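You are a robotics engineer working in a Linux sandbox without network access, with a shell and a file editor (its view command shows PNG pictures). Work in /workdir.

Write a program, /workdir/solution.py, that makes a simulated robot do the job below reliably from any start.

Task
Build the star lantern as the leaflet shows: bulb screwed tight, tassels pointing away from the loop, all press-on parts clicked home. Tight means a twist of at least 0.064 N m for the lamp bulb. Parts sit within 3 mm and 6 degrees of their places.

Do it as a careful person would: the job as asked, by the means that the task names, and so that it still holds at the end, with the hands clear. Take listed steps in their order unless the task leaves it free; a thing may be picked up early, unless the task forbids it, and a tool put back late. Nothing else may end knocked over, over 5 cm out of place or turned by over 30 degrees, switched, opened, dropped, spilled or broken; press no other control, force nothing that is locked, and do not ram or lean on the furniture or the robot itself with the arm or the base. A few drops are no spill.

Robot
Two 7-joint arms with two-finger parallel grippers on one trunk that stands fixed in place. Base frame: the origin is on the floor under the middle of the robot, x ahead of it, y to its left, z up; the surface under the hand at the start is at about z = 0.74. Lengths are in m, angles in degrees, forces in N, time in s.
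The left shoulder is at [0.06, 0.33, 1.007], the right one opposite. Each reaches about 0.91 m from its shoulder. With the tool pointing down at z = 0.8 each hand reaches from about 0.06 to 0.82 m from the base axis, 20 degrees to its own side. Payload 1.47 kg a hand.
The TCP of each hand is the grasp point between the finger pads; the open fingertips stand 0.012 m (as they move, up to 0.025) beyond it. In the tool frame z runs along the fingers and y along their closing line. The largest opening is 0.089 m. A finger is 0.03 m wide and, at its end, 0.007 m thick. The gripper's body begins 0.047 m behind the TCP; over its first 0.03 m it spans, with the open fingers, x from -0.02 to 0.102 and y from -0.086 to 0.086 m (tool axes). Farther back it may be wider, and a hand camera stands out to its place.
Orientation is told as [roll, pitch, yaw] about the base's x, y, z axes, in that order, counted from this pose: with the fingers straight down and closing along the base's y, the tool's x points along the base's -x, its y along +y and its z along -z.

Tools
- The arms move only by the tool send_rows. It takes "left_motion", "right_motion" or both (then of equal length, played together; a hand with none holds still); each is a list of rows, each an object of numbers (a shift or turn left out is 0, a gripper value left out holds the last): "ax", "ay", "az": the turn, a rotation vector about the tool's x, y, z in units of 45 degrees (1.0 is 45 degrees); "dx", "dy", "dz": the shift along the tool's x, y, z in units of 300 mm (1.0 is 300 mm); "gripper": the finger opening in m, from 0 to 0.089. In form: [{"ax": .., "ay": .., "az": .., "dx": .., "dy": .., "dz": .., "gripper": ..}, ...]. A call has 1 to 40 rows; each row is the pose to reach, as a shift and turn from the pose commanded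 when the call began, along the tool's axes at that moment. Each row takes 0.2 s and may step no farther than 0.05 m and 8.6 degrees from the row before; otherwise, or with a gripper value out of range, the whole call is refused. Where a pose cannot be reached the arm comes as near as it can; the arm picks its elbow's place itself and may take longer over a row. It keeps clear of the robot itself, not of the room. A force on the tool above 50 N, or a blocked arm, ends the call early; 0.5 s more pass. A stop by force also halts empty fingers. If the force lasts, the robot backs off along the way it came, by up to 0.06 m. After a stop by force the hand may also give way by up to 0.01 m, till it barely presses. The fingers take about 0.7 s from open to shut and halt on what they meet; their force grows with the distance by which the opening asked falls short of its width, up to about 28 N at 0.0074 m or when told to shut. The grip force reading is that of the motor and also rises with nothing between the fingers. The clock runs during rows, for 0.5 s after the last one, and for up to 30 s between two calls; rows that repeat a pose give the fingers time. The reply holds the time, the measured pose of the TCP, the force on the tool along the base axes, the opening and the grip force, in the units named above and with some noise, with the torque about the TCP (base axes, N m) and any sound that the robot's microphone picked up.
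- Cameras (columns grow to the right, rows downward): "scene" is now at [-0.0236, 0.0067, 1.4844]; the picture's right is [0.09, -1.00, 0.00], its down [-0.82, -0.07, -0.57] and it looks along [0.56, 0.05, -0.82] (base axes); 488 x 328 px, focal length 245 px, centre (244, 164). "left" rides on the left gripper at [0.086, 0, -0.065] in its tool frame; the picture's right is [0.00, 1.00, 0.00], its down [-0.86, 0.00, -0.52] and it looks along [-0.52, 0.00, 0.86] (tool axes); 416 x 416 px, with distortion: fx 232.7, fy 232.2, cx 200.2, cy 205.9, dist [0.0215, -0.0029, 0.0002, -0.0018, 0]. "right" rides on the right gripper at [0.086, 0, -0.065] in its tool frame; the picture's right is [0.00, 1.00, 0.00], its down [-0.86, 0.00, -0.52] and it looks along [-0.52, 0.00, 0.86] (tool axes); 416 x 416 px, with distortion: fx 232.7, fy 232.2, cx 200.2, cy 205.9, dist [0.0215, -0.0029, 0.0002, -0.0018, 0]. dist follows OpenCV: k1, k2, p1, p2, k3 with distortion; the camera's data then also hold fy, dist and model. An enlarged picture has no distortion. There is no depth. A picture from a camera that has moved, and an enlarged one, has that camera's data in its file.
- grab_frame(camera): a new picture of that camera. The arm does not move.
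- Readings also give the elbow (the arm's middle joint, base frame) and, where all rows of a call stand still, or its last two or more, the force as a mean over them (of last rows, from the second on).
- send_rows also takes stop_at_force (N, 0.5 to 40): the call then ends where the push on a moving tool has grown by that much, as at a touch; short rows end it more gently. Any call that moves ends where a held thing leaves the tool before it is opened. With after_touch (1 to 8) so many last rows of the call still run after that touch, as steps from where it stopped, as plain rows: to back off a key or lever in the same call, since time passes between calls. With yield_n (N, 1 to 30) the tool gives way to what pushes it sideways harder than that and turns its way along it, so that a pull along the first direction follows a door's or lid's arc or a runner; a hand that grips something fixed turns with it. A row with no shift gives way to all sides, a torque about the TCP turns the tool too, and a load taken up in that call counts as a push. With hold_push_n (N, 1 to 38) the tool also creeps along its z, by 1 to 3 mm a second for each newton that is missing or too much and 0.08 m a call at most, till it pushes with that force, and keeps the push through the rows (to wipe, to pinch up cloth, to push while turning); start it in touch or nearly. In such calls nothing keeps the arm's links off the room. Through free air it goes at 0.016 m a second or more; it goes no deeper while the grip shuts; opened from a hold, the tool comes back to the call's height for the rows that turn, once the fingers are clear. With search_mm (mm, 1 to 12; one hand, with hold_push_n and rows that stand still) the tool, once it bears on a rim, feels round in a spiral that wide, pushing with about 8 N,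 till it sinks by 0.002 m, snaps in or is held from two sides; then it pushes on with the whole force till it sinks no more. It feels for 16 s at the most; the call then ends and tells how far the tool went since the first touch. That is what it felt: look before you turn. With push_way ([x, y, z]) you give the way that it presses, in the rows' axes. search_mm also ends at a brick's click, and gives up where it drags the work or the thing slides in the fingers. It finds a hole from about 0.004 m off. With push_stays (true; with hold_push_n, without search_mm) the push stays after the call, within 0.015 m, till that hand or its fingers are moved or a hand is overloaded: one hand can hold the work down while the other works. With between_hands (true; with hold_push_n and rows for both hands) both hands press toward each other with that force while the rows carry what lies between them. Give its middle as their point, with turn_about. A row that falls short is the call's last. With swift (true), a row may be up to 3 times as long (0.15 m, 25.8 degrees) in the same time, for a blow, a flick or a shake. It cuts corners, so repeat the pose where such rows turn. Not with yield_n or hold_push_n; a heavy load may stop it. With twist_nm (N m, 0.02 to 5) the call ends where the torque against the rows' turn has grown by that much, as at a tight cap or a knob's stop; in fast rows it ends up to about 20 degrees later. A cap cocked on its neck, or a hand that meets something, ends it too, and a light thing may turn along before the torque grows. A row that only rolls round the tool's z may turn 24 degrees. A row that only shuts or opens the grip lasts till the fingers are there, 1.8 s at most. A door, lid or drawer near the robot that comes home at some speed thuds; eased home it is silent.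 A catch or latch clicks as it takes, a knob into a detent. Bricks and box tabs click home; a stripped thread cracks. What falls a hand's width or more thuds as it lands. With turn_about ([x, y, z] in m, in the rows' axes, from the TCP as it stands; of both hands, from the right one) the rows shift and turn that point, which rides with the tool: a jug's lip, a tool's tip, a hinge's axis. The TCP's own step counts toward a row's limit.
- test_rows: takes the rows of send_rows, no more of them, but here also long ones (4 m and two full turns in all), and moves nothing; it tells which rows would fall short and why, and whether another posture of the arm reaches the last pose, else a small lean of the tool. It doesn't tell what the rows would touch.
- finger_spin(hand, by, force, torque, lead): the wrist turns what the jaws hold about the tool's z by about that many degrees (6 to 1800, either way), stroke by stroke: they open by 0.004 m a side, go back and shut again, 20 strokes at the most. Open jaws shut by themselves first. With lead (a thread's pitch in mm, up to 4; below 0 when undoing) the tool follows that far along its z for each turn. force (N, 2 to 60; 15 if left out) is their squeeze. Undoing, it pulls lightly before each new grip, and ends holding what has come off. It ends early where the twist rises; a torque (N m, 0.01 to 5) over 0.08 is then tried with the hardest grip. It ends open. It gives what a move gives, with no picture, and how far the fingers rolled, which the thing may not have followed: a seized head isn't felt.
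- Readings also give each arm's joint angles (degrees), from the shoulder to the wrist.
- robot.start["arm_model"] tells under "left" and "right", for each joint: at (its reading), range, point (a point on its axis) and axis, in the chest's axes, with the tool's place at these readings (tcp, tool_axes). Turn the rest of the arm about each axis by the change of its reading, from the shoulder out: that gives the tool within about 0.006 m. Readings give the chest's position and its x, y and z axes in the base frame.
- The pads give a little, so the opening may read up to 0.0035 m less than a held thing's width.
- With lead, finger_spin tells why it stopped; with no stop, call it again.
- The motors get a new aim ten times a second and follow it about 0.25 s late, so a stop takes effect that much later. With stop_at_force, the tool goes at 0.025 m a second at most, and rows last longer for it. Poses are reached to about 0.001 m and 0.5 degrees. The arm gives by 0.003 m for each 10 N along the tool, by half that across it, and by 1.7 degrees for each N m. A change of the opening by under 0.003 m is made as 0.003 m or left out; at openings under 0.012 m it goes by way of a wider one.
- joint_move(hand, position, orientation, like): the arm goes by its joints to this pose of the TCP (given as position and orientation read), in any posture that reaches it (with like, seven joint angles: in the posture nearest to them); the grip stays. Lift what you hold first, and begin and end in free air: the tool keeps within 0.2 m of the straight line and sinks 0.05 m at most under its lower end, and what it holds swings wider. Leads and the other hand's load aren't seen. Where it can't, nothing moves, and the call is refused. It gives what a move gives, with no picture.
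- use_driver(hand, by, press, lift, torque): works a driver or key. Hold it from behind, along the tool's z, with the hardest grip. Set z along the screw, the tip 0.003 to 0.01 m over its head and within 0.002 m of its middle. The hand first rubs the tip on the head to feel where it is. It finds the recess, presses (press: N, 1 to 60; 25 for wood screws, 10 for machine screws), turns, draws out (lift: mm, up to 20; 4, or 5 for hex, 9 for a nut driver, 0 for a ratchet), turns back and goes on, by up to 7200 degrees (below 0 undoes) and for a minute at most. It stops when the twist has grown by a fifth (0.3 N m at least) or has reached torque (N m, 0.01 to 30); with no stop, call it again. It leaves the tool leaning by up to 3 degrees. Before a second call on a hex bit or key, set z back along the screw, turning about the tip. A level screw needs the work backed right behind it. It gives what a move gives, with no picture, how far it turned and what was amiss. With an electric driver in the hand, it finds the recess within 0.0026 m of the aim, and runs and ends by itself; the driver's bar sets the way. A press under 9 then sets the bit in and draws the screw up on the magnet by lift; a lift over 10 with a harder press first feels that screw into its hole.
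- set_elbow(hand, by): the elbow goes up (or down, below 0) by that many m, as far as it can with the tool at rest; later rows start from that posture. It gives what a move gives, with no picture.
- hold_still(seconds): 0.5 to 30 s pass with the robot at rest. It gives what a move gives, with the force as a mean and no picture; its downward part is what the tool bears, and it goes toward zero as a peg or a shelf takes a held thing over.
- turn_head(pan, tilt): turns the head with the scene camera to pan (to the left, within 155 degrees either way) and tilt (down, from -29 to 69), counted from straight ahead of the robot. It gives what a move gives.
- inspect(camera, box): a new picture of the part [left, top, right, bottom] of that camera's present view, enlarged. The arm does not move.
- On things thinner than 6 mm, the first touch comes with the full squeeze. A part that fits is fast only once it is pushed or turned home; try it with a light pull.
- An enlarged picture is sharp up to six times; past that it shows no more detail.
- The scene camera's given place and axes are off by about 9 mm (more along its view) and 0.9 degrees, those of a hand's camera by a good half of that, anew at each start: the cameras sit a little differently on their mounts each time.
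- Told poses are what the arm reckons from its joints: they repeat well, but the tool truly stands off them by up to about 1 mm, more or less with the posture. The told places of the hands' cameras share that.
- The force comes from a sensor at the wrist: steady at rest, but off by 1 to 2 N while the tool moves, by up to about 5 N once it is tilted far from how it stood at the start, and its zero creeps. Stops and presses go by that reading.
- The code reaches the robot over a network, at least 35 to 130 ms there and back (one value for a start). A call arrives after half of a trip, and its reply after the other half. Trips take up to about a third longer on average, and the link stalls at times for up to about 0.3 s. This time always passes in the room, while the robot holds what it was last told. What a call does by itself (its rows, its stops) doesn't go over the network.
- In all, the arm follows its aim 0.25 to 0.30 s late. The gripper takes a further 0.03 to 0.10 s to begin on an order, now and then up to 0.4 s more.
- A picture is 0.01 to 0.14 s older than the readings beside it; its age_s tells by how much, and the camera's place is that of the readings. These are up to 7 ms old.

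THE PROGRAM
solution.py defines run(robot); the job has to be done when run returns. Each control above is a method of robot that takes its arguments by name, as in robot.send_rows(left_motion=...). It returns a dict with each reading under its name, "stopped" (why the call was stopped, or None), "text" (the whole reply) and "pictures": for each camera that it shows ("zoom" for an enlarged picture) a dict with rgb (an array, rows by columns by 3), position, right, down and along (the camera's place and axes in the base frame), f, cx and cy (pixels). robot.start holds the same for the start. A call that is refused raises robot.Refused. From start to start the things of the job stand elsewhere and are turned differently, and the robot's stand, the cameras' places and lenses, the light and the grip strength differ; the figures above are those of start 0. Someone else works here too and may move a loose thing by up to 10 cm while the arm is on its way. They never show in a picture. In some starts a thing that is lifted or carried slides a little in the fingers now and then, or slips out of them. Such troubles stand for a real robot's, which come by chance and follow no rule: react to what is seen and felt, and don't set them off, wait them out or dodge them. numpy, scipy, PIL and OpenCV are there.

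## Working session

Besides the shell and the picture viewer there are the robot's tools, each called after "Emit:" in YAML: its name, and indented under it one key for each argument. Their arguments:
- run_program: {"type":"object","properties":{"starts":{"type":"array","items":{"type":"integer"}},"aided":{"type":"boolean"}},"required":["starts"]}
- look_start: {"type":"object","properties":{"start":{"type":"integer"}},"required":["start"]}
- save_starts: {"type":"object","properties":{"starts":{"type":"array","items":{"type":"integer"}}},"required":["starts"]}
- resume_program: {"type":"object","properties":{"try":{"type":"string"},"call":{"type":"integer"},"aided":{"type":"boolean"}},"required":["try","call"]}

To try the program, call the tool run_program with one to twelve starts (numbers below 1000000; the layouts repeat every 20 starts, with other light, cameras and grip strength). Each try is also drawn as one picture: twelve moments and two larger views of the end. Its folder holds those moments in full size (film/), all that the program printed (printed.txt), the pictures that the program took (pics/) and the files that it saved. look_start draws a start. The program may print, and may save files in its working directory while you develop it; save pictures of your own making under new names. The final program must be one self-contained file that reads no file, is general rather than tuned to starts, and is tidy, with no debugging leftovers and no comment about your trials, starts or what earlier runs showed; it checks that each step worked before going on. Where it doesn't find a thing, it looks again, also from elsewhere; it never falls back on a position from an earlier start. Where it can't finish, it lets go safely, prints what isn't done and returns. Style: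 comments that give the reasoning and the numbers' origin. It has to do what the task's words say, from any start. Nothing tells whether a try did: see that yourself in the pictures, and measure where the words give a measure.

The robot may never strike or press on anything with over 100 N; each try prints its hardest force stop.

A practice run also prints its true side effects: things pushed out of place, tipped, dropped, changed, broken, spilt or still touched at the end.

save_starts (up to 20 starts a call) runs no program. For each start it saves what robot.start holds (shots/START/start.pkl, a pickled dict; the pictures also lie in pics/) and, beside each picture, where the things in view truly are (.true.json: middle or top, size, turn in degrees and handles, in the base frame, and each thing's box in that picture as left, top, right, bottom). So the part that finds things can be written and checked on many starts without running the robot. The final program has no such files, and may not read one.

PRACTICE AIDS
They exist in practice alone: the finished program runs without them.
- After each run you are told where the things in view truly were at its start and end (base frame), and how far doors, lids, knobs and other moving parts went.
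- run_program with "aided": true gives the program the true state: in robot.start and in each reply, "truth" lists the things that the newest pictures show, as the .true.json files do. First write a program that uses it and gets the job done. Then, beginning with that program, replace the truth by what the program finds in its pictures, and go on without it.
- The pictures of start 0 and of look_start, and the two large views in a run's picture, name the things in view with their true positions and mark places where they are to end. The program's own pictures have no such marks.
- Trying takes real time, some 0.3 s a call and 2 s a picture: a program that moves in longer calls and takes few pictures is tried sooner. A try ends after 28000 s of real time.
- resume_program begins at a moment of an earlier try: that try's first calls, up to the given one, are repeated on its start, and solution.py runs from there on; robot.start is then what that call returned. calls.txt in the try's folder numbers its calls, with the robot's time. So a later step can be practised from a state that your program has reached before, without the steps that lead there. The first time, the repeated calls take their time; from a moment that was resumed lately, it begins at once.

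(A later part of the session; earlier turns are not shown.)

```bash
cd /workdir && cat dev/p3_*.py
```

```text
# ---------------------------------------------------------------------------------------------
# Seeing

# Hue (degrees) and saturation once the white of the lantern's print has been made neutral.
# Each entry: the range of hues, the least saturation and the least brightness. The table's saturation
# stays under 0.25.
COLOURS = {'red': (345, 372, 0.4, 0.1), 'orange': (12, 33, 0.45, 0.45), 'yellow': (33, 62, 0.4, 0.3),
           'green': (100, 190, 0.3, 0.1), 'blue': (195, 250, 0.35, 0.1), 'magenta': (305, 345, 0.35, 0.1),
           'brown': (8, 34, 0.33, 0.1)}


def coloured(image, colours):
    hue, saturation, value = cv2.split(cv2.cvtColor(image.astype(np.float32), cv2.COLOR_RGB2HSV))
    found = np.zeros(hue.shape, bool)
    for colour in colours:
        if colour == 'white':
            found |= (value > 0.55) & ((saturation < 0.055) | ((hue > 150) & (saturation < 0.3)))
        else:
            low, high, vivid, bright = COLOURS[colour]
            found |= ((hue - low) % 360 < high - low) & (saturation > vivid) & (value > bright)
    return found


def painted(size, polygons, rim):
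    """A mask of convex polygons, widened by a rim of so many cells."""
    mask = np.zeros(size, np.uint8)
    for corners in polygons:
        cv2.fillConvexPoly(mask, cv2.convexHull((corners.clip(-2000, 2000) * 16).astype(np.int32)), 1, shift=4)
    return cv2.dilate(mask, np.ones((2 * rim + 1,) * 2)) > 0


class Camera:
    """A camera with what has been learnt about it: how it sits on its mount, and its colour cast."""

    def __init__(self, link, name):
        self.link, self.name = link, name
        self.mount, self.white = np.eye(4), np.full(3, 200.0)
        self.whole = self.take([0, 0, *link.start['pictures'][name]['rgb'].shape[1::-1]])

    def take(self, box):
        """Enlarged pictures are free of distortion, so no others are used."""
        reply = self.link.call('inspect', camera=self.name, box=[int(round(side)) for side in box])
        return View(reply['pictures']['zoom'], self)

    def look(self):
        self.whole = self.take([0, 0, *self.whole.size])
        return self.whole

    def zoom(self, points, place):
        """A picture of just these points; place is where the camera stands now."""
        size = self.whole.size
        pixels = self.whole.project(apply(self.whole.place @ inv(place), points)).clip(0, size)
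        low, high = pixels.min(0), pixels.max(0)
        half = size / 2 * np.clip(((high - low) / size).max(), 1 / 5, 1)
        middle = np.clip((low + high) / 2, half, size - half)
        return self.take([*(middle - half), *(middle + half)])


class View:
    """A picture with its camera's pose, and the (shape, pose) pairs known to stand in its way."""

    def __init__(self, picture, camera):
        self.raw, self.camera, self.blockers = picture['rgb'], camera, []
        self.size = np.array(self.raw.shape[1::-1])
        self.focal, self.centre = picture['f'], np.array([picture['cx'], picture['cy']]) - 0.5
        axes = Rotation.from_matrix(np.c_[picture['right'], picture['down'], picture['along']])
        self.told = pose(picture['position'], axes.as_matrix())

    @property
    def place(self):
        return self.told @ self.camera.mount

    @property
    def eye(self):
        return self.place[:3, 3]

    def project(self, points):
        ahead = (points - self.eye) @ self.place[:3, :3]
        return self.centre + self.focal * ahead[..., :2] / ahead[..., 2:].clip(MM)

    def onto(self, z, points):
        """Where the lines of sight through the points meet the level z."""
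        rays = points - self.eye
        return self.eye + rays * (z - self.eye[2]) / rays[..., 2:]

    def sample(self, pixels):
        """The colours at a two-dimensional array of pixels, with white as 1."""
        u, v = np.moveaxis(pixels.astype(np.float32), -1, 0)
        colours = cv2.remap(self.raw.astype(np.float32), u, v, cv2.INTER_CUBIC, borderMode=cv2.BORDER_REPLICATE)
        return (colours.clip(0) / self.camera.white).astype(np.float32)

    def sees(self, points):
        pixels = self.project(points)
        seen = ((pixels > 3) & (pixels < self.size - 4)).all(1)
        for shape, T in self.blockers:
            back = inv(T)
            seen[seen] = ~shape.hides(apply(back, points[seen]), apply(back, self.eye), margin=0.5 * MM)
        return seen

    def chart(self, colours, grid):
        """For a grid of points: 1 where it shows one of the colours, -1 where not, 0 where unseen."""
        found = coloured(self.sample(self.project(grid)), colours)
        return np.where(found, 1, -1).astype(np.float32) * self.sees(grid.reshape(-1, 3)).reshape(found.shape)

    def mask(self, pieces):
        """The pixels that show any of the convex pieces."""
        return painted(self.size[::-1], map(self.project, pieces), 1)

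    def grain(self, grid):
        """For a grid of points: the direction of the edges there, as cosine and sine of twice its angle."""
        dx, dy = np.gradient(cv2.GaussianBlur(self.sample(self.project(grid)), (0, 0), 0.7), axis=(0, 1))
        doubled = np.dstack([(dy * dy - dx * dx).sum(2), (-2 * dx * dy).sum(2)])
        return cv2.GaussianBlur(doubled / ((dx * dx + dy * dy).sum(2)[..., None] + 0.03 ** 2), (0, 0), 0.7)


def level_grid(low, high, z, cell):
    x, y = np.mgrid[low[0]:high[0]:cell, low[1]:high[1]:cell]
    return np.dstack([x, y, np.full_like(x, z)])


def find_edges(view, marks, along, reach, unit, pale_inside, vote):
    """For each mark, the likeliest edge within reach across it: its normal, its pixel and a weight.

    reach is in units of so many pixels. With vote, the marks first agree on a common shift.
    """
    pixels = view.project(marks)
    tangent = view.project(marks + 0.1 * MM * along) - pixels
    tangent /= norm(tangent, axis=1, keepdims=True)
    normal = tangent[:, ::-1] * [1, -1]
    offsets = np.arange(-reach - 2, reach + 2.1, 0.5)
    across = pixels[:, None] + normal[:, None] * offsets[:, None] * unit
    profile = sum(view.sample(across + side * unit * tangent[:, None]) for side in (-1, 0, 1)) / 3
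    change = profile[:, 3:] - profile[:, :-3]
    # Red tells both the white and the yellow of the print from its green.
    strength = change[..., 0].clip(0) if pale_inside else norm(change, axis=2)
    offsets = (offsets[4:-1] + offsets[1:-4]) / 2
    before, here, after = strength[:, :-2], strength[:, 1:-1], strength[:, 2:]
    rows, expected, spread = np.arange(len(marks)), np.zeros(len(marks)), reach
    if vote:
        shifts = np.array([shift for shift in itertools.product(offsets[::2], repeat=2) if norm(shift) <= reach])
        columns = (2 * (shifts @ normal.T - offsets[0])).round().astype(int).clip(0, len(offsets) - 1)
        votes = np.sqrt(here.clip(0, 0.3))[rows, columns].mean(1) * (1 - 0.1 * (norm(shifts, axis=1) / reach) ** 2)
        expected, spread = normal @ shifts[votes.argmax()], max(2, reach / 2)
    merit = np.sqrt(here) * ((here > after) & (here >= before)) * np.exp(-((offsets - expected[:, None]) / spread) ** 2)
    best = rows, merit.argmax(1)
    a, b, c = before[best], here[best], after[best]
    offset = offsets[best[1]] + 0.25 * np.clip((a - c) / (a - 2 * b + c - 1e-9), -1, 1)
    return normal, pixels + normal * offset[:, None] * unit, np.clip((b - 0.02) / 0.06, 0, 1) * (merit[best] > 0)


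def fit(views, model, T, play, axes=np.eye(3), reach=3 * MM, start=None, least=20):
    """Moves the model from T, or from start, until its edges lie on those in the pictures.

    play holds the likely shifts (mm) and turns (degrees) from T along the axes. Returns the pose
    and the share of the visible edges that was found in the worst view, about 0.8 for a true fit.
    """
    play = np.r_[np.array(play[:3]) * MM, np.radians(play[3:])]
    pivot = pose(apply(T, model.marks.mean(0)), axes)
    local = inv(pivot) @ T
    x = np.zeros(6) if start is None else motion(inv(pivot) @ start @ inv(local)) / play

    def moved(x):
        return pivot @ nudge(x * play) @ local

    def misses(x):
        T = moved(x)
        return [((view.project(apply(T, marks)) - edge) * normal).sum(1) / unit
                for view, marks, normal, edge, unit in matches]

    for wide in (1, 0.7, 0.45, 0.2, 0, 0):
        matches, weights, spans = [], [], []
        for view in views:
            scale = view.focal / norm(pivot[:3, 3] - view.eye)
            unit = max(1, 0.25 * MM * scale)  # the shapes are true to about a quarter of a millimetre
            span = 2 * max(1.5, reach * scale / unit / 2) ** wide
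            marks, along = model.outline(apply(inv(moved(x)), view.eye))
            seen = view.sees(apply(moved(x), marks))
            if seen.sum() < least:
                return T, 0.0
            normal, edge, weight = find_edges(view, apply(moved(x), marks[seen]), along[seen] @ moved(x)[:3, :3].T,
                                              span, unit, model is PRINT, vote=wide == 1)
            matches.append((view, marks[seen], normal, edge, unit))
            weights.append(weight)
            spans.append(np.full(len(weight), span))
        span = np.hstack(spans)
        slopes = (np.array([np.hstack(misses(x + 1e-3 * e)) for e in np.eye(6)]) - np.hstack(misses(x))).T / 1e-3
        for strictness in (1, 2, 4, 4) if wide == 1 else (3, 4, 4):
            miss = np.hstack(misses(x))
            w = np.hstack(weights) / (1 + (strictness * miss / span) ** 2) ** 2 / (0.5 * span) ** 2
            x = x - np.linalg.solve(slopes.T @ (slopes * w[:, None]) + np.eye(6), slopes.T @ (w * miss) + x)
    return moved(x), min(np.mean(weight * np.exp(-(miss / 1.2) ** 2)) for weight, miss in zip(weights, misses(x)))


def settle(views, shape, T, play, good):
    """Fits a shape, and then again from kicks off the best fit until it is good or gets no better.

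    The kicks, along and about the shape's own axes, get a fit out of a rut such as a slat's long
    edges in place but not its ends.
    """
    def attempt(T):
        for reach in (4 * MM, 1.5 * MM):
            T, score = fit(views, shape, T, play, T[:3, :3], reach)
        return T, score

    steps = np.r_[[2.5 * MM] * 3, np.minimum(3 * MM / shape.radii, 0.25)]
    counts = np.r_[2 + np.ptp(shape.corners, axis=0) // 0.06, 2, 2, 2] * (np.array(play) >= 1)
    kicks = [pose(shape.middle) @ nudge(side * k * step) @ pose(-shape.middle)
             for step, count in zip(np.diag(steps), counts) for k in np.arange(count) + 1 for side in (1, -1)]
    best, start = attempt(T), None
    while best is not start and best[1] < good:
        start = best
        for kick in kicks:
            result = attempt(start[0] @ kick)
            if result[1] > best[1] + 0.03:
                best = result
    return best


def best_shift(chart, pattern):
    """The best score of a square pattern on a chart, and the cell where its middle then lies."""
    half = len(pattern) // 2
    scores = cv2.matchTemplate(cv2.copyMakeBorder(chart, *[half] * 4, cv2.BORDER_CONSTANT), pattern, cv2.TM_CCORR)
    return scores.max(), np.unravel_index(scores.argmax(), scores.shape)


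def search_lantern(view, low, high, z):
    """The lantern's rough pose, but for a multiple of 72 degrees, or None."""
    cell = 2.5 * MM
    grid = level_grid(low, high, z, cell)
    chart, face = view.chart(('green',), grid), PRINT.green(cell)
    middle = (len(face) // 2,) * 2
    score, at, angle = max((*best_shift(chart, cv2.warpAffine(face, cv2.getRotationMatrix2D(middle, a, 1), face.shape)), a)
                           for a in range(0, 72, 2))
    return pose(grid[at]) @ turn(Z, angle) if score > 0.2 * np.abs(face).sum() else None


def covered(view, pieces, grid, rim=2):
    """The cells of a level grid at which the view shows the convex pieces."""
    corner, cell = grid[0, 0], grid[1, 0, 0] - grid[0, 0, 0]
    return painted(grid.shape[:2], [(view.onto(corner[2], piece) - corner)[:, 1::-1] / cell for piece in pieces], rim)


def likeness(view, shape, T, square):
    """A pattern that scores up to 1 for the shape's colour and up to 1 for the grain of its edges."""
    inside, corner = covered(view, shape.placed(T), square, 0), square[0, 0]
    colour = 2.0 * inside - cv2.dilate(inside.astype(np.uint8), np.ones((7, 7)))
    marks, along = shape.outline(apply(inv(T), view.eye))
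    spots, ahead = (view.onto(corner[2], apply(T, points)) for points in (marks, marks + MM * along))
    way = (ahead - spots) @ [1, 1j, 0]
    length = np.abs(way) + 1e-9
    grain = np.zeros(inside.shape, complex)
    cells = ((spots - corner)[:, :2] / (square[1, 0, 0] - corner[0])).round().astype(int).clip(0, len(square) - 1)
    np.add.at(grain, tuple(cells.T), way ** 2 / length / length.sum())
    return np.dstack([colour / np.abs(colour).sum(), grain.real, grain.imag]).astype(np.float32)


def search_part(view, part, low, high, floor, wanted):
    """Things of the part's colour and outline that lie on a level: for each, its likeliest poses.

    wanted tells for a grid of points whether to search there.
    """
    corners, middle = part.shape.corners, part.shape.middle
    radius = norm(corners - middle, axis=1).max()
    cell = np.clip(radius / 30, 0.7 * MM, 2 * MM)
    half = int(1.3 * radius / cell) + 4
    rests = [part.lying(turn(*rest), floor) for rest in part.rests]
    grid = level_grid(low, high, apply(rests[0], middle)[2], cell)
    colour = view.chart(part.colours, grid) * wanted(grid)
    chart = np.dstack([colour, view.grain(grid) * np.abs(colour)[..., None]]).astype(np.float32)
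    thin, wide, long = np.sort(np.ptp(corners, axis=0)) / cell
    untried, things = colour > 0, []
    for _ in range(12):
        _, labels, stats, _ = cv2.connectedComponentsWithStats(untried.astype(np.uint8))
        areas = stats[1:, 4] * (stats[1:, 4] < 6 * wide * long)
        if areas.max(initial=0) < 0.25 * thin * long:
            break
        blob = labels == areas.argmax() + 1
        cells, margin = np.argwhere(blob), min(half, 45)
        window = tuple(slice(max(a - margin, 0), b + margin) for a, b in zip(cells.min(0), cells.max(0)))
        centre, guesses = grid[blob].mean(0), []
        square = level_grid(centre - half * cell, centre + (half + 0.5) * cell, centre[2], cell)
        for T in rests:
            period = (part.period or 1) if abs(T[2, 2]) > 0.9 else 360
            for angle in np.arange(0, period, min(np.degrees(4 * MM / radius), 8, period / 5) if period > 1 else 1):
                guess = pose(centre * [1, 1, 0]) @ turn(Z, angle) @ T
                score, at = best_shift(chart[window], likeness(view, part.shape, guess, square))
                guesses.append((score, pose(grid[window][at] - centre) @ guess))
        guesses.sort(key=lambda guess: -guess[0])
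        if guesses[0][0] < 0.5:
            untried &= ~blob
            continue
        likely = []
        for score, T in guesses:
            if score > guesses[0][0] - 0.2 and len(likely) < 3 and all(apart(T, U)[1] > 25 for U in likely):
                likely.append(T)
        things.append(likely)
        taken = covered(view, part.shape.placed(likely[0]), grid)
        chart[taken] = 0  # what one thing explains cannot stand for another
        untried &= ~taken if (taken & blob).any() else ~blob
    return things


def search_space(views, charts, shape, low, high):
    """The few poses, of all there are in a box, in which a shape best covers the 1s of each view's chart.

    Poses drawn at random climb by ever smaller random steps.
    """
    def merit(points):
        pixels = [view.project(points).round().astype(int).clip(0, view.size - 1) for view in views]
        return sum(chart[at[..., 1], at[..., 0]] for chart, at in zip(charts, pixels)) / len(views)

    def rated(places, axes):
        points = places[..., None, :] + probes @ np.swapaxes(axes, -1, -2)
        return np.where(points[..., 2] > low[2], merit(points).clip(-0.45) ** 3, -0.5).mean(-1)

    random = np.random.default_rng(0)
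    probes = (random.choice(shape.cloud, 80) - shape.middle) * random.uniform(0.5, 2, (80, 1)).clip(0, 1)
    probes -= np.sign(probes) * np.minimum(np.abs(probes), MM)  # inside the shape, most of them just so
    spots = np.mgrid[tuple(slice(a, b, 4 * MM) for a, b in zip(low, high))].reshape(3, -1).T
    spots = spots[merit(spots) > 0.45]
    if not len(spots):
        return []
    places, axes = random.choice(spots, 20000), Rotation.random(20000, random).as_matrix()
    kept = np.argsort(-rated(places, axes))[:300]
    places, axes, rows = places[kept], axes[kept], np.arange(300)
    for scale in np.geomspace(1, 0.12, 16):
        steps = random.normal(size=(16, 300, 6)) * scale * np.r_[np.ptp(probes, axis=0) / 12 + MM, 4 * MM / shape.radii]
        steps[0] = 0
        places = places + (axes @ steps[..., :3, None])[..., 0]
        axes = axes @ Rotation.from_rotvec(steps[..., 3:].reshape(-1, 3)).as_matrix().reshape(16, 300, 3, 3)
        best = rated(places, axes).argmax(0)
        places, axes = places[best, rows], axes[best, rows]
    merits, found = rated(places, axes), []
    for k in np.argsort(-merits):
        T = pose(places[k], axes[k]) @ pose(-shape.middle)
        cloud = apply(T, shape.cloud)
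        if merits[k] > max(0.1, merits.max() - 0.15) and len(found) < 4 and all(
                KDTree(apply(U, shape.cloud)).query(cloud)[0].mean() > 2.5 * MM for U in found):
            found.append(T)
    return found
```

```bash
cd /workdir && cat dev/p4_*.py dev/p5_*.py
```

```text
# ---------------------------------------------------------------------------------------------
# Moving

class Chain:
    """An arm's kinematics, from the model that the robot gives."""

    def __init__(self, model, chest):
        self.zero, self.limits = np.array(model['at']), np.array(model['range'])
        self.points = apply(chest, model['point'])
        self.axes = np.array(model['axis']) @ chest[:3, :3].T
        self.axes /= norm(self.axes, axis=1, keepdims=True)
        self.tool = chest @ pose(model['tcp'], Rotation.from_matrix(np.array(model['tool_axes']).T).as_matrix())
        self.cross = np.array([np.cross(np.eye(3), axis) for axis in self.axes])

    def forward(self, joints):
        """The tool's pose and its Jacobian, with a radian counted as 0.2 m."""
        angles = np.radians(joints - self.zero)[:, None, None]
        turns = np.eye(3) + np.sin(angles) * self.cross + (1 - np.cos(angles)) * self.cross @ self.cross
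        R, t = np.eye(3), np.zeros(3)
        points, axes = np.empty((2, 7, 3))
        for k in range(7):
            points[k], axes[k] = R @ self.points[k] + t, R @ self.axes[k]
            R = R @ turns[k]
            t = points[k] - R @ self.points[k]
        T = pose(t, R) @ self.tool
        return T, np.c_[np.cross(axes, T[:3, 3] - points), 0.2 * axes].T

    def inverse(self, T, joints):
        """The joint angles for T near the given ones, or None. The third, the elbow's swivel, stays."""
        joints, free = np.array(joints, float), [0, 1, 3, 4, 5, 6]
        for _ in range(25):
            now, jacobian = self.forward(joints)
            miss = np.r_[(T - now)[:3, 3], 0.2 * Rotation.from_matrix(T[:3, :3] @ now[:3, :3].T).as_rotvec()]
            if norm(miss) < 0.2 * MM:
                return (joints + 180) % 360 - 180
            J = jacobian[:, free]
            change = np.degrees(np.linalg.solve(J.T @ J + 1e-5 * np.eye(6), J.T @ miss))
            joints[free] += change * min(1, 25 / np.abs(change).max())
        return None

    def strain(self, joints):
        """0 for an easy posture, rising toward joint limits and singular postures, where rows fail."""
        if joints is None:
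            return np.inf
        room = np.minimum(joints - self.limits[:, 0], self.limits[:, 1] - joints).min()
        agility = np.linalg.svd(self.forward(joints)[1], compute_uv=False)[-1]
        if room < 6 or agility < 0.03:
            return np.inf
        return max(0, 1 - room / 25) * 3 + max(0, 1 - agility / 0.075) * 5

    def posture(self, *poses):
        """The easiest elbow-up posture that reaches all poses in turn: its strain, and the first's angles."""
        wrists = [apply(T, -0.247 * Z) - self.points[0] for T in poses]  # the wrist is 0.247 m behind the TCP
        best = np.inf, None
        if max(map(norm, wrists)) > 0.76:
            return best
        for swivel in (0, 25, -25, 50, -50, 75, -75):
            if best[0] <= abs(swivel) / 50:
                break
            seed = np.array([np.sign(self.axes[0, 2]) * heading(wrists[0]) - swivel, 0, swivel, 130, 0, 50, 0])
            seed[6] = min(range(-180, 180, 60), key=lambda a: apart(self.forward(np.r_[seed[:6], a])[0], poses[0])[1])
            first = self.inverse(poses[0], seed)
            strain = self.strain(first)
            for T in poses[1:]:
                if strain < best[0]:
                    joints = self.inverse(T, first)
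                    strain = max(strain, self.strain(joints))
                    if strain < np.inf and np.abs(joints - first).max() > 60:
                        strain = np.inf
            if strain + abs(swivel) / 50 < best[0]:
                best = strain + abs(swivel) / 50, first
        return best


class Arm:
    """One arm. Rows count from the pose last commanded, not the one reached, so that is kept as aim."""

    def __init__(self, link, name):
        self.link, self.name, self.camera = link, name, Camera(link, name)
        chest = pose(link.start['chest position'], np.array(link.start['chest axes']).T)
        self.chain = Chain(link.start['arm_model'][name], chest)
        self.shoulder = self.chain.points[0]
        self.held = None  # the part in the fingers, and its pose in tool axes
        self.trail = []   # where that part has been carried: the places to search if it gets lost
        self.read(link.start)
        self.aim = self.pose
        self.lens = inv(self.pose) @ self.camera.whole.told

    def read(self, reply):
        axes = Rotation.from_euler('xyz', reply[f'{self.name}_orientation'], degrees=True).as_matrix()
        self.pose = pose(reply[f'{self.name}_position'], axes) @ DOWN
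        self.joints = np.array(reply[f'{self.name}_joint angles'])
        self.force = np.array(reply[f'{self.name}_wrist_force'])
        self.gap = reply[f'{self.name}_finger_gap']
        self.stopped, self.text = reply['stopped'], reply['text']
        if self.held:
            part, grip = self.held
            self.trail.append(apply(self.pose @ grip, part.shape.middle))
            if self.gap < 2 * MM or 'left the tool' in (self.stopped or ''):
                self.held, self.aim = None, self.pose
                raise Trouble(f'the {part.name} slipped out of the fingers')

    def lowest(self, T):
        """The height of the lowest corner of the fingers, or of what they hold, with the tool at T."""
        corners = [fingers(round(self.gap / MM)).corners]
        if self.held:
            corners.append(apply(self.held[1], self.held[0].shape.corners))
        return apply(T, np.vstack(corners))[:, 2].min()

    def send(self, poses, gap=None, **options):
        rows = []
        for T in poses:
            numbers = motion(inv(self.aim) @ T) / np.repeat([0.3, np.pi / 4], 3)
            rows.append(dict(zip(('dx', 'dy', 'dz', 'ax', 'ay', 'az'), numbers.tolist())))
            if gap is not None:
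                rows[-1]['gripper'] = float(gap)
        self.read(self.link.call('send_rows', **{f'{self.name}_motion': rows}, **options))
        self.aim = poses[-1]

    def slide(self, T, step=0.02, **options):
        """Goes straight to T in rows of step. Returns False if a touch that was asked for ended it."""
        start = self.aim
        distance, angle = apart(start, T)
        count = int(np.clip(np.ceil(max(distance / step, angle / 5)), 1, 40))
        way = (T - start)[:3, 3]
        rotation = motion(inv(start) @ T)[3:]
        self.send([pose(way * t) @ start @ nudge(np.r_[0, 0, 0, rotation * t])
                   for t in np.arange(1, count + 1) / count], **options)
        touched = bool(self.stopped) and 'stop_at_force' in options and 'measured one' not in self.stopped
        if touched:  # the aim is left on the line, about where the tool got to
            share = (self.pose - start)[:3, 3] @ way / max(distance ** 2, 1e-9)
            self.aim = pose(way * share) @ start @ nudge(np.r_[0, 0, 0, rotation * np.clip(share, 0, 1)])
        elif self.stopped or apart(self.aim, self.pose)[0] > 20 * MM or 'out of reach' in self.text:
            self.aim = self.pose
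            raise Trouble(f'the {self.name} arm could not follow: {self.stopped}')
        return not touched

    def swing(self, T, joints):
        """Goes to T by the joints."""
        angles = Rotation.from_matrix((T @ DOWN)[:3, :3]).as_euler('xyz', degrees=True)
        self.read(self.link.call('joint_move', hand=self.name, position=T[:3, 3].tolist(),
                                 orientation=angles.tolist(), like=joints.tolist()))
        self.aim = T if apart(T, self.pose)[0] < 3 * MM else self.pose
        if self.aim is not T:
            raise Trouble(f'the {self.name} arm was stopped on its way: {self.stopped}')

    def lower(self, T, force=4):
        """Goes to T at 8 mm a second, slowly enough to stop gently at a touch. Returns False if it did."""
        return self.slide(T, 1.6 * MM, stop_at_force=force)

    def feel_for_hole(self):
        """Feels round in a spiral, pushing straight down, until the held part sinks."""
        self.send([self.aim] * 3, hold_push_n=9, search_mm=4, push_way=(-self.aim[2, :3]).tolist())
        self.aim = self.pose

    def rise(self, height):
        """Goes straight up until all that the hand has is above that height."""
        if self.lowest(self.aim) < height - MM:
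            self.slide(raised(self.aim, height - self.lowest(self.aim)))

    def set_gap(self, gap):
        if abs(gap - self.gap) > 3 * MM:
            self.send([self.aim], np.clip(gap, 0, 0.089))

    def let_go(self):
        self.held = None
        self.set_gap(self.gap + RELEASE)

    def bear_down(self, limit, idle):
        """Pushes down in steps until a snap or limit newtons over the idle force, then eases off."""
        snaps = self.link.snaps
        for _ in range(12):
            lacking = limit - (self.force - idle)[2]
            if self.link.snaps > snaps or lacking < 2:
                break
            self.slide(raised(self.aim, -np.clip(0.3 * lacking, 1, 2.5) * MM), 1.3 * MM)  # it gives 0.3 mm a newton
        self.slide(raised(self.aim, (self.pose - self.aim)[2, 3]))

    def look(self, points=None):
        """A picture from the hand's camera: whole, or enlarged round the points."""
        place = self.pose @ self.lens @ self.camera.mount
        view = self.camera.look() if points is None else self.camera.zoom(points, place)
        view.blockers = [(fingers(round(self.gap / MM)), self.pose), (BODY, self.pose)]
        return view


# ---------------------------------------------------------------------------------------------
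# What is where

@dataclass(eq=False)
class Thing:
    part: Part
    pose: np.ndarray

    @property
    def cloud(self):
        return apply(self.pose, self.part.shape.cloud)

    @property
    def middle(self):
        return apply(self.pose, self.part.shape.middle)


def right_way_up(views, part, T):
    """T, or T upside down: a rosette or the star has much the same outline both ways, but its hole is dark."""
    def hole_seen(T):
        spots = apply(T, [polar(r, a) * MM for r in (0.7, 1.5, 5) for a in range(0, 360, 30)])
        darkness = []
        for view in views:
            if apply(inv(T), view.eye)[2] < -0.4 * norm(view.eye - T[:3, 3]) and view.sees(spots).all():
                colours = view.sample(view.project(spots)[None])
                dome = coloured(colours, ('red',)).mean()  # a rosette's top
                darkness.append(1 - np.percentile(colours[0, :24, 0], 20) / np.median(colours[0, 24:, 0]) - dome)
        return max(darkness, default=0.12)

    if part in (SLAT, BEAD):  # these are the same both ways
        return T if T[2, 2] > -0.1 else part.flipped(T)
    return max(T, part.flipped(T), key=hole_seen) if part in (ROSETTE, STAR) else T


def locate(views, part, guesses, reach=4 * MM):
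    """The best fit of a loose part from the guesses: its pose and score."""
    if part is not SLAT:
        return max((fit(views, part.shape, T, (3, 3, 1.5, 1.5, 1.5, 6), reach=reach) for T in guesses),
                   key=lambda result: result[1])
    # A slat may lie aslant or on its edge; where a view cannot tell, it is more likely to lie flat.
    middle, best = pose(SLAT.shape.middle), (guesses[0], 0)
    for roll, T in itertools.product((0, 90, 45, -45), guesses):
        T = T @ middle @ turn(X, roll - np.degrees(np.arctan2(T[2, 1], T[2, 2]))) @ inv(middle)
        result = settle(views, SLAT.shape, T, (4, 4, 4, 6 if roll % 90 else 0.1, 2, 0.9), 0.82)
        best = max(best, result, key=lambda result: result[1] + 0.04 * (result[0][2, 2] > 0.99))
        if best[1] > 0.7:
            break
    return right_way_up(views, SLAT, best[0]), best[1]


class Table:
    """The lantern, the loose parts and whatever else stands in the way."""

    def __init__(self, arms):
        self.height, self.lantern, self.leaflet = TABLE, None, None
        self.fitted, self.loose, self.clutter = [], [], np.empty((0, 3))
        self.doubtful = False  # whether the lantern has to be searched for anew
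        self.laid_out = []     # the parts as they lay at first: places where a part may be put down
        # Each arm stands on a column of about 0.07 m radius under its shoulder.
        self.walls = np.array([arm.shoulder + polar(0.075, a, z) for arm in arms
                               for a in range(0, 360, 10) for z in np.arange(-0.27, 0.08, 0.015)])

    def assembly(self):
        return [(FITTINGS, self.lantern)] + [(step.part.shape, self.lantern @ step.seat) for step in self.fitted]

    def obstacles(self, without=None):
        clouds = [self.walls, self.clutter] + [thing.cloud for thing in self.loose if thing is not without]
        if self.lantern is not None:
            clouds += [apply(T, shape.cloud) for shape, T in self.assembly() + [(BACK, self.lantern)]]
        return np.vstack(clouds)

    def clearance(self, T, gap, points, held=None):
        """The room round a hand at T. What lies below the fingertips is left to the caller."""
        hand = fingers(round(gap / MM))
        local = apply(inv(T), points)
        beside = (points[:, 2] > apply(T, hand.corners)[:, 2].min()) & (norm(local, axis=1) < 0.14)
        room = min(hand.distance(local[beside]),
                   BULK.distance(local[norm(local + 0.15 * Z, axis=1) < 0.25]) - 5 * MM,
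                   apply(T, BULK.corners)[:, 2].min() - self.height - MAT - 5 * MM)
        if held:
            part, G = held
            room = min(room, part.shape.distance(apply(inv(G), local[norm(local, axis=1) < 0.25])))
        return room

    # ----- the lantern

    def track_lantern(self, view, guess=None, play=(2, 2, 1, 0.2, 0.2, 1)):
        """The lantern's pose in a view that shows it within a few millimetres of the guess, or None."""
        guess = self.lantern if guess is None else guess
        others = view.blockers
        view.blockers = others + [(shape, guess @ inv(self.lantern) @ T) for shape, T in self.assembly()]
        T, found = fit([view], PRINT, guess, play, reach=2 * max(play[:2]) * MM)
        view.blockers = others
        return T if found > 0.55 else None

    def find_lantern(self, view, play):
        """The lantern's pose wherever the view shows it, or None."""
        T = search_lantern(view, (0.15, -0.45), (0.9, 0.45), self.height + FACE)
        if T is None:
            return None
        if self.lantern is None:
            self.lantern = T
        T = self.track_lantern(view, T, play)
        if T is None:
            return None
        # The print repeats every 72 degrees; the posts, collars, pegs and slats don't.
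        models = [(FITTINGS, np.eye(4))] + [(SLAT.shape, step.seat) for step in self.fitted if step.part is SLAT]
        return max((T @ turn(Z, 72 * k) for k in range(5)),
                   key=lambda U: sum(fit([view], shape, U @ seat, [0.01] * 6, reach=0)[1] for shape, seat in models))

    def balance(self, view):
        """Takes the camera's colour cast from the white halves of the printed star's points."""
        spots = apply(self.lantern, PRINT.whites)
        colours = view.sample(view.project(spots[view.sees(spots)])[None])[0]
        view.camera.white = view.camera.white * np.median(colours, axis=0)

    def on_lantern(self, points, margin=0.0):
        return norm((points - self.lantern[:3, 3])[..., :2], axis=-1) < DISC + margin

    # ----- the rest

    def find_leaflet(self, view):
        """Marks the leaflet as a wall that rises from the first white behind the lantern."""
        centre = self.lantern[:3, 3]
        grid = level_grid(centre + [DISC + 0.025, -0.4, 0], centre + [0.42, 0.4, 0], self.height, 4 * MM)
        white = cv2.morphologyEx((view.chart(('white',), grid) > 0).astype(np.uint8), cv2.MORPH_CLOSE, np.ones((9, 9)))
        count, labels, stats, _ = cv2.connectedComponentsWithStats(white)
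        if count > 1:
            sheet = labels == stats[1:, 4].argmax() + 1
            columns = np.flatnonzero(sheet.any(0))
            foot = grid[sheet.argmax(0)[columns], columns]
        else:
            foot = grid[0]
        wall = np.array([spot + [0.1 * z, 0, z] for spot in foot[::3] for z in np.arange(0, 0.3, 0.012)])
        self.walls = np.vstack([self.walls, wall])
        self.leaflet = np.vstack([foot + [x, y, 0] for x in (-0.008, 0.3) for y in (-0.008, 0.008)])

    def unexplained(self, view, grid):
        """Where a grid shows neither the lantern, the leaflet nor a part that is known already."""
        free = ~self.on_lantern(grid) & ~covered(view, [self.leaflet], grid)
        for shape, T in self.assembly() + [(thing.part.shape, thing.pose) for thing in self.loose]:
            free &= ~covered(view, shape.placed(T), grid)
        return free

    def find_clutter(self, view, low, high):
        """The slats' rails and the bulb's cup are brown and about 14 mm high."""
        grid = level_grid(low, high, self.height + 10 * MM, 2 * MM)
        brown = (view.chart(('brown',), grid) > 0) & self.unexplained(view, grid) & ~self.on_lantern(grid, 0.025)
        brown = cv2.morphologyEx(brown.astype(np.uint8), cv2.MORPH_OPEN, np.ones((3, 3)))
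        self.clutter = np.vstack([self.clutter, grid[::2, ::2][brown[::2, ::2] > 0] + 2 * MM * Z])

    def known(self, part):
        return [thing for thing in self.loose if thing.part is part]

    def missing(self, part):
        """How many parts of a kind are still needed, but not known to lie anywhere."""
        return sum(step.part is part for step in STEPS if step not in self.fitted) - len(self.known(part))

    def gather(self, *areas):
        """Searches for the missing parts. Each area is a view, and two corners of a rectangle."""
        for part in PARTS:
            if self.missing(part) <= 0:
                continue
            floor = self.height + (RAILS if part is SLAT else MAT / 2)
            fits = [locate([view], part, guesses) for view, low, high in areas
                    for guesses in search_part(view, part, low, high, floor, functools.partial(self.unexplained, view))]
            for T, score in sorted(fits, key=lambda result: -result[1]):
                thing = Thing(part, T)
                twice = any(part.shape.distance(apply(inv(other.pose), thing.middle[None])) < 6 * MM for other in self.known(part))
                if score > 0.5 and self.missing(part) > 0 and not twice:
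                    self.loose.append(thing)

    def identify(self, view, thing):
        """Searches for a known part anew: from afar, one end of it may have been taken for the other."""
        part, reach = thing.part, norm(np.ptp(thing.cloud, axis=0)) / 2 + 5 * MM
        self.loose.remove(thing)
        found = search_part(view, part, thing.middle - reach, thing.middle + reach, thing.cloud[:, 2].min(),
                            functools.partial(self.unexplained, view))
        self.loose.append(thing)
        guesses = [T for guesses in found for T in guesses if norm(apply(T, part.shape.middle) - thing.middle) < 0.025]
        T = right_way_up([view], part, locate([view], part, [thing.pose] + guesses)[0])
        thing.pose = part.nearest(T, thing.pose) if T[:3, 2] @ thing.pose[:3, 2] > 0.9 else T

    def review(self, view, low, high):
        """Checks that the parts in a rectangle still lie as they did, and searches for those that don't."""
        for thing in list(self.loose):
            cloud = thing.cloud
            inside = ((cloud[:, :2] > low[:2]) & (cloud[:, :2] < high[:2])).all(1)
            if np.mean(inside & view.sees(cloud)) > 0.6:
                thing.pose, score = locate([view], thing.part, [thing.pose], 6 * MM)
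                if score < 0.5:
                    self.loose.remove(thing)
        self.gather((view, low, high))

    def evidence(self, view, part):
        """For each pixel: 1 where a part that is not known yet shows, -1 where none does, 0 where one can't tell."""
        known = [Thing(step.part, self.lantern @ step.seat) for step in self.fitted] + self.loose
        alike = [self.leaflet] + FITTINGS.placed(self.lantern)
        alike += [apply(self.lantern, patch) for patch in PRINT.patches(part.colours)]
        hiding = [piece for shape, T in view.blockers for piece in shape.placed(T)]
        for thing in known:
            (alike if set(thing.part.colours) & set(part.colours) else hiding).extend(thing.part.shape.placed(thing.pose))
        found = np.uint8(coloured(view.raw / view.camera.white, part.colours) & ~view.mask(alike))
        _, labels, stats, _ = cv2.connectedComponentsWithStats(cv2.morphologyEx(found, cv2.MORPH_OPEN, np.ones((3, 3))))
        # Specks tell nothing, nor do patches far too large for the part, such as a pale floor or glare.
        largest = 1.5 * norm(np.ptp(part.shape.corners, axis=0)) * view.focal / (view.eye[2] - self.height)
        fitting = (stats[:, 2:4].max(1) < largest)[labels] & (labels > 0)
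        return np.pad(np.where(fitting, 1, (found | view.mask(alike + hiding)) - 1.0)[1:-1, 1:-1], 1)

    def find_fallen(self, part, views, spot, reach, seat=None):
        """Searches several views round a spot for a part that may lie anyhow, or in its seat.

        Returns the likeliest thing and its score.
        """
        def fitted(T, method, *arguments):
            showing = [view for view in views if view.sees(apply(T, shape.cloud)).mean() > 0.4]
            if len(showing) < 2:
                return T, 0
            T, score = method(showing, shape, T, *arguments)
            inner = apply(T, shape.middle + 0.85 * (shape.cloud - shape.middle))
            colour = sum(view.chart(part.colours, inner[None]).mean() for view in showing) / len(showing)
            return T, score * (colour > (-0.5 if part is BULB else 0) and inner[:, 2].min() > self.height - 3 * MM)

        shape = part.shape
        low, high = np.r_[spot[:2] - reach, self.height - MM], np.r_[spot[:2] + reach, self.height + 0.09]
        guesses = search_space(views, [self.evidence(view, part) for view in views], shape, low, high) if views else []
        if part is BULB:  # only its globe is white, which leaves open where the screw points
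            guesses = [pose(apply(T, 30 * MM * Z)) @ turn(Z, angle) @ turn(Y, 90) @ pose(-30 * MM * Z)
                       for T in guesses[:2] for angle in range(0, 360, 20)]
        else:
            guesses += [U for T in guesses[:2] for U in part.levelled(T)]
        fits = sorted((fitted(T, fit, (3, 3, 3, 8, 8, 8), np.eye(3), 4 * MM) for T in guesses), key=lambda result: -result[1])
        fits = [fitted(T, settle, (3, 3, 3, 6, 6, 6), 0.7) for T, score in fits[:2] if score > max(0.2, fits[0][1] - 0.1)]
        if seat is not None:
            fits += [fitted(raised(seat, height), fit, (0.5, 0.5, 2, 1, 1, 3)) for height in (0, 4 * MM)]
        T, score = max(fits, key=lambda result: result[1], default=(np.eye(4), 0))
        return Thing(part, right_way_up(views, part, T)), score

    def in_place(self, step, T):
        """Whether a part at T is on its posts, peg or socket, with nothing left to do but press or screw it."""
        seat = self.lantern @ step.seat
        ends = np.array([[-0.119, 0, 0], [0.119, 0, 0]]) if step.part is SLAT else np.zeros((1, 3))
        off = step.part.nearest(inv(seat) @ T, np.eye(4))
        shifts = apply(off, ends) - ends
        highest = 3 * MM if step.part in (SLAT, BEAD) else step.entry - 2 * MM
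        return bool(norm(shifts[:, :2], axis=1).max() < 2.5 * MM and -3 * MM < shifts[:, 2].min() and shifts[:, 2].max() < highest
                    and off[2, 2] > np.cos(np.radians(10)) and abs(heading(off[:, 0])) < 4.5)
```

```bash
cd /workdir && sed -n 1,340p dev/p6_*.py
```

```text
# ---------------------------------------------------------------------------------------------
# The job

@dataclass
class Plan:
    cost: float
    arm: Arm = None
    thing: Thing = None
    grip: np.ndarray = None     # the tool's pose in the part's axes
    width: float = None         # the part's, between the pads
    direct: bool = None         # whether it can go straight to its place, or has to be turned over first
    lookout: np.ndarray = None  # from where the hand first looks at it
    joints: np.ndarray = None


def grown(points, margin):
    return np.vstack([points + margin * side * axis for axis in (X, Y, Z) for side in (1, -1)])


def awkwardness(T):
    """The cost of a tool's lean. Over 60 degrees its body would lie on the table."""
    return (tilt(T) / 25) ** 2 + 4 * T[2, 1] ** 2 if tilt(T) < 60 else np.inf


def deepened(frame, width, floors):
    """The grip in which the pads reach as far over a hold as they can, or None if they would not get at it.

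    Each floor is a pose of the part, and the height above which the fingertips have to stay then.
    """
    reach = (width + OPENING) / 2 / MM + 8

    def depth(x):
        tips = block((x - 16, x + 16), (-reach, reach), (0,))
        return min(12 * MM, *((apply(T @ frame, tips)[:, 2].min() - floor) / -(T @ frame)[2, 2] for T, floor in floors))

    x = max((0, -5, 5, -10, 10), key=lambda x: depth(x) - 0.2 * abs(x) * MM)
    return frame @ pose([x * MM, 0, depth(x) - fingertip(width)]) if depth(x) > -2.5 * MM else None


def attitudes(part, grip):
    """The best ways to lay a part on the level 0 with that grip: each a cost and a pose. Upright is best."""
    ways = [(abs(lay[1]) / 15 + awkwardness(turn(*lay) @ spin @ grip), turn(*lay) @ spin)
            for lay in part.lays for spin in part.turns()]
    return [(cost, part.lying(T, 0)) for cost, T in sorted(ways, key=lambda way: way[0])[:3] if cost < np.inf]


class Job:
    def __init__(self, robot):
        self.link = Link(robot)
        self.arms = self.left, self.right = Arm(self.link, 'left'), Arm(self.link, 'right')
        self.table = Table(self.arms)
        self.scene = Camera(self.link, 'scene')
        self.parked = set()
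        self.stock, self.trail = 1, []  # how many parts of the present kind should be found, and where to start
        self.origin = None              # the pose from which the held part was taken

    # ----- getting about

    def headroom(self, arm, T, points):
        """The room that a travelling hand has at T, with what it holds. It keeps 40 mm off the table."""
        return min(self.table.clearance(T, arm.gap, points, arm.held), arm.lowest(T) - self.table.height - 0.04,
                   fingers(round(arm.gap / MM)).distance(apply(inv(T), points)))

    def way_is_clear(self, arm, postures, points):
        """Whether the hand passes everything by 20 mm as the joints turn evenly from posture to posture.

        Only close to the first and the last it may have as little room as it has there.
        """
        ends = [arm.chain.forward(postures[k])[0] for k in (0, -1)]
        rooms = [self.headroom(arm, T, points) - 2 * MM for T in ends]
        for start, end in itertools.pairwise(postures):
            count = int(np.abs(end - start).max() / 3) + 3
            path = [arm.chain.forward(joints)[0] for joints in np.linspace(start, end, count)]
            places = np.array([T[:3, 3] for T in path])
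            if (norm(places - np.linspace(places[0], places[-1], count), axis=1).max() > 0.18
                    or places[:, 2].min() < places[[0, -1], 2].min() - 0.04):
                return False  # joint_move would take another way than this one
            for T in path:
                needed = min(0.02, *(room + 0.2 * apart(T, U)[0] for room, U in zip(rooms, ends)))
                if self.headroom(arm, T, points) < needed:
                    return False
        return True

    def travel(self, arm, T, joints):
        """Takes the hand to T in that posture: straight if it can, else higher up or nearer the robot."""
        self.parked.discard(arm)
        points = self.table.obstacles()
        for up, back in ((0, 0), (0.04, 0), (0.1, 0), (0.1, 0.1), (0.2, 0.15), (0.2, 0.25)):
            legs = []
            for U, near in ((arm.aim, arm.joints), (T, joints)):
                out = (U[:3, 3] - arm.shoulder) * [1, 1, 0]
                U = pose(up * Z - out / norm(out) * np.clip(norm(out) - 0.35, 0, back)) @ U
                legs.append((U, arm.chain.inverse(U, near)))
            legs = [leg for leg in legs if up and arm.chain.strain(leg[1]) < np.inf] + [(T, joints)]
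            for pieces in (1, 2, 3):
                way, start = [], arm.joints
                for U, end in legs:
                    share = pieces if np.abs(end - start).max() > 45 else 1
                    way += [(arm.chain.forward(q)[0], q) for q in np.linspace(start, end, share + 1)[1:-1]] + [(U, end)]
                    start = end
                if self.way_is_clear(arm, [arm.joints] + [q for _, q in way], points):
                    for U, q in way:
                        arm.swing(U, q)
                    return
        raise Trouble(f'no clear way for the {arm.name} arm')

    def choose(self, arm, options, start=None):
        """The cheapest of (cost, poses) options, with the posture's strain and the way there added."""
        start = arm.joints if start is None else start
        best = np.inf, None, None
        for cost, poses in sorted(options, key=lambda option: option[0]):
            if cost >= best[0]:
                break
            strain, joints = arm.chain.posture(*poses)
            if joints is not None and cost + strain + np.abs(joints - start).max() / 200 < best[0]:
                best = cost + strain + np.abs(joints - start).max() / 200, poses, joints
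        return best

    def visit(self, arm, poses):
        """Takes the hand to the easiest of the poses."""
        points = self.table.obstacles()
        _, chosen, joints = self.choose(arm, [(0, [T]) for T in poses if self.table.clearance(T, arm.gap, points) > 0.02])
        if chosen is None:
            raise Trouble(f'out of the {arm.name} arm\'s reach')
        self.travel(arm, chosen[0], joints)

    def park(self, arm):
        """Beside its own shoulder a hand is out of the other's way and out of the head's view."""
        if arm not in self.parked:
            spot = [0.15, 1.85 * arm.shoulder[1], self.table.height + 0.26]
            self.visit(arm, [pose(spot) @ turn(Z, a) @ DOWN for a in range(0, 360, 45)])
            self.parked.add(arm)

    def use(self, arm):
        self.park(self.left if arm is self.right else self.right)

    def go_handiest(self, options, gap):
        """Takes the arm that does it best to the first pose of the cheapest option. Returns it, and the poses."""
        choices = [(self.choose(arm, options), arm) for arm in self.arms]
        (_, poses, joints), arm = min(choices, key=lambda choice: choice[0][0] + (choice[1] in self.parked))
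        if poses is None:
            raise Trouble('neither arm can get at it')
        self.use(arm)
        arm.set_gap(gap)
        self.travel(arm, poses[0], joints)
        return arm, poses

    def facing(self, arm, target, distance, yaw, tilt=0):
        """The tool's pose in which its camera looks at the target from that distance."""
        T = turn(Z, yaw) @ turn(Y, tilt) @ DOWN
        return pose(target - apply(T @ arm.lens, distance * Z)) @ T

    # ----- learning the scene

    def scene_view(self, low, high):
        corners = block((low[0], high[0]), (low[1], high[1]), (self.table.height,)) / MM
        return self.scene.zoom(corners, self.scene.whole.place)

    def calibrate(self, arm):
        """Finds how the hand's camera sits on its mount: from all sides it must show the same lantern."""
        self.use(arm)
        table, sightings = self.table, []
        centre = table.lantern[:3, 3]
        outward = heading(centre - arm.shoulder)
        for yaw, lean in ((60, 0), (120, 30), (180, 0), (240, 30), (300, 0), (90, -15), (270, -15)):
            try:
                self.visit(arm, [self.facing(arm, centre, 0.26, outward + yaw, lean)])
            except Trouble:
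                continue
            view = arm.look()
            T = table.find_lantern(view, (4, 4, 8, 1, 1, 2))
            if T is not None:
                sightings.append((view, T))
            if len(sightings) == 5:
                break
        if len(sightings) < 3:
            raise Trouble('the lantern was not seen from enough sides')
        # Each view tells the lantern's turn by itself; the one that most of them agree on holds.
        view, first = min(sightings, key=lambda a: sum(apart(a[1], b[1])[1] for b in sightings))
        marks = PRINT.star[::2]
        seen = [apply(inv(view.place) @ min((T @ turn(Z, 72 * k) for k in range(5)), key=lambda U: apart(U, first)[1]), marks)
                for view, T in sightings]

        def lantern(x):
            return pose(x[6:9]) @ turn(Z, x[9])

        def misses(x):
            rows = [apply(view.told @ nudge(x[:6]), points) - apply(lantern(x), marks)
                    for (view, _), points in zip(sightings, seen)]
            return np.r_[np.ravel(rows), [x[8] - table.height - FACE] * 4] / MM

        x = np.r_[np.zeros(6), first[:3, 3], heading(first[:, 0])]
        for loss in ('soft_l1', 'cauchy'):  # the second pass disregards a view that went wrong
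            x = least_squares(misses, x, loss=loss, x_scale='jac').x
        arm.camera.mount, table.lantern = nudge(x[:6]), lantern(x)
        table.balance(view)

    def spot_lantern(self):
        """Finds the lantern with the head's camera, turning the head if need be. Returns the view."""
        for arm in self.arms:
            self.park(arm)
        for pan, down in ((0, 55), (20, 50), (-20, 50), (0, 62)):
            self.link.call('turn_head', pan=pan, tilt=down)
            self.scene.look()
            view = self.scene_view((0.25, -0.35), (0.85, 0.35))
            T = self.table.find_lantern(view, (5, 5, 10, 1, 1, 2))
            if T is not None:
                self.table.lantern = T
                return view
        raise Trouble('the lantern was not found')

    def prepare(self):
        table = self.table
        first, seen = self.spot_lantern(), table.lantern
        view = self.scene_view(seen[:3, 3] - [0.2, 0.3, 0], seen[:3, 3] + [0.42, 0.3, 0])
        table.balance(view)
        table.find_leaflet(view)
        for arm in self.arms:
            self.calibrate(arm)
        # The head's camera is set right by the lantern as the hands have measured it.
        for arm in self.arms:
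            self.park(arm)
        seen = table.find_lantern(self.scene_view((0.25, -0.35), (0.85, 0.35)), (5, 5, 10, 1, 1, 2))
        if seen is None:
            raise Trouble('the lantern was not found again')
        seen = min((seen @ turn(Z, 72 * k) for k in range(5)), key=lambda U: apart(U, table.lantern)[1])
        self.scene.mount = inv(first.told) @ table.lantern @ inv(seen) @ first.place
        for area in self.survey():
            table.find_clutter(*area)
        for corner in np.array([[0.3, -0.5, 0], [0.3, 0.5, 0]]):  # the shoulders hide these from the head
            if any(table.missing(part) for part in PARTS if (part is SLAT) == (corner[1] > 0)):
                table.gather(*((view, corner - 0.18, corner + 0.18) for view in self.views_round(corner, 0.2)))
        table.laid_out = [Thing(thing.part, thing.pose) for thing in table.loose]

    def survey(self):
        """Searches the table with the head's camera."""
        for arm in self.arms:
            self.park(arm)
        areas = [(self.scene_view(low, high), low, high) for low, high in
                 (((0.2, 0.05), (0.88, 0.7)), ((0.2, -0.33), (0.88, 0.33)), ((0.2, -0.7), (0.88, -0.05)))]
        self.table.gather(*areas)
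        return areas

    def views_round(self, spot, reach):
        """Pictures from three sides, by a hand's camera, of what lies within reach of a spot."""
        table, views = self.table, []
        spot = np.r_[spot[:2], table.height + 0.02]
        arm = min(self.arms, key=lambda arm: norm(arm.shoulder - spot))
        self.use(arm)
        arm.set_gap(0.089)
        for side in heading(spot - arm.shoulder) + np.array([70, 180, 290]):
            try:
                self.visit(arm, [self.facing(arm, spot, distance, side + yaw, lean) for distance in (0.23, 0.28)
                                 for yaw in (0, 25, -25) for lean in (0, 15, -15)])
            except Trouble:
                continue
            view = arm.look(grown(spot, reach))
            T = table.track_lantern(view) if table.on_lantern(spot, 0.03) else None
            if T is not None:  # the lantern ties the views together better than the joints do
                view.told = table.lantern @ inv(T) @ view.told
            view.blockers += table.assembly()
            views.append(view)
        return views

    def hunt(self, step, spot):
        """Searches round a spot for the step's part, and looks closer at what seems to be it."""
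        table, part = self.table, step.part
        seat, views = table.lantern @ step.seat, self.views_round(spot, 0.2)
        seat = seat if norm(spot - seat[:3, 3]) < 0.12 else None
        thing, score = table.find_fallen(part, views, spot, 0.18, seat)
        if 0.3 < score < 0.8:
            reach = norm(np.ptp(thing.cloud, axis=0)) / 2 + 0.03
            thing, score = table.find_fallen(part, self.views_round(thing.middle, reach), thing.middle, reach, seat)
        if score > 0.5:
            table.loose.append(thing)
        table.gather(*((view, spot - 0.15, spot + 0.15) for view in views))

    def find(self, step):
        """Searches until the stock of the step's part is known: along its trail, with the head, then everywhere."""
        table, tried = self.table, []
        start = self.trail[-1] if self.trail else np.array([0.4, 0.5 if step.part is SLAT else -0.3, 0])
        sweep = sorted((np.array([x, y, 0]) for x in (0.34, 0.52, 0.7) for y in np.arange(-0.5, 0.6, 0.2)),
                       key=lambda spot: norm((spot - start)[:2]))
        for spot in self.trail[-1:] + [None] + self.trail[::-1] + sweep:
            if len(table.known(step.part)) >= self.stock:
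                return
            if spot is None:
                self.survey()
            elif all(norm((spot - other)[:2]) > 0.08 for other in tried):
                tried.append(spot)
                self.hunt(step, spot)
        self.stock = 1
        if not table.known(step.part):
            raise Trouble(f'no {step.part.name} was found')

    def see_lantern(self, view):
        """The lantern slides at a light push, so it is measured anew each time."""
        table = self.table
        T = table.track_lantern(view)
        if T is None:
            T = table.find_lantern(view, (3, 3, 1, 0.2, 0.2, 2))
        if T is None:
            table.doubtful = True
            raise Trouble('the lantern is not where it was')
        table.lantern = T

    # ----- planning a grip

    def room_cost(self, T, gap, points, held=None):
        room = self.table.clearance(T, gap, points, held)
        return 4 * max(0, 1 - room / (10 * MM)) ** 2 if room > 0 else np.inf

    def hover(self, T, step):
        """The pose above T at which the part is carried: its underside 22 mm higher than the shade's peg."""
        return raised(T, 85 * MM - step.seat[2, 3])

    def seatings(self, step, grip, width, points):
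        """The options for putting a part in its place with that grip."""
        poses = [self.table.lantern @ step.seat @ spin @ grip for spin in step.part.turns()]
        return [(self.room_cost(T, width + RELEASE, points), [self.hover(T, step), T]) for T in poses]

    def grips(self, thing, direct):
        """The ways to take a thing, the handiest first: cost, the part's like pose, tool frame, width, floor to come."""
        part, options = thing.part, []
        variants = part.turns() + [part.flipped(spin) for spin in part.turns() if part in (SLAT, BEAD)]
        for hold, lean in itertools.product(part.holds + part.turners * (not direct),
                                            range(-72, 73, 8) if direct else range(-180, 180, 5)):
            frame = hold.frame @ turn(Y, lean) @ DOWN
            costs = [hold.cost + awkwardness(thing.pose @ variant @ frame) for variant in variants]
            if min(costs) == np.inf:
                continue
            goals = [((lean / 40) ** 2, (np.eye(4), part.bare))] if direct else [
                (cost, (T, min(part.bare, 2 * MM))) for cost, T in attitudes(part, frame)[:1]]
            options += [(cost + more, variant, frame, hold.width, goal)
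                        for cost, variant in zip(costs, variants) for more, goal in goals if cost < np.inf]
        return sorted(options, key=lambda option: option[0])

    def plan(self, arm, thing, step, direct):
```

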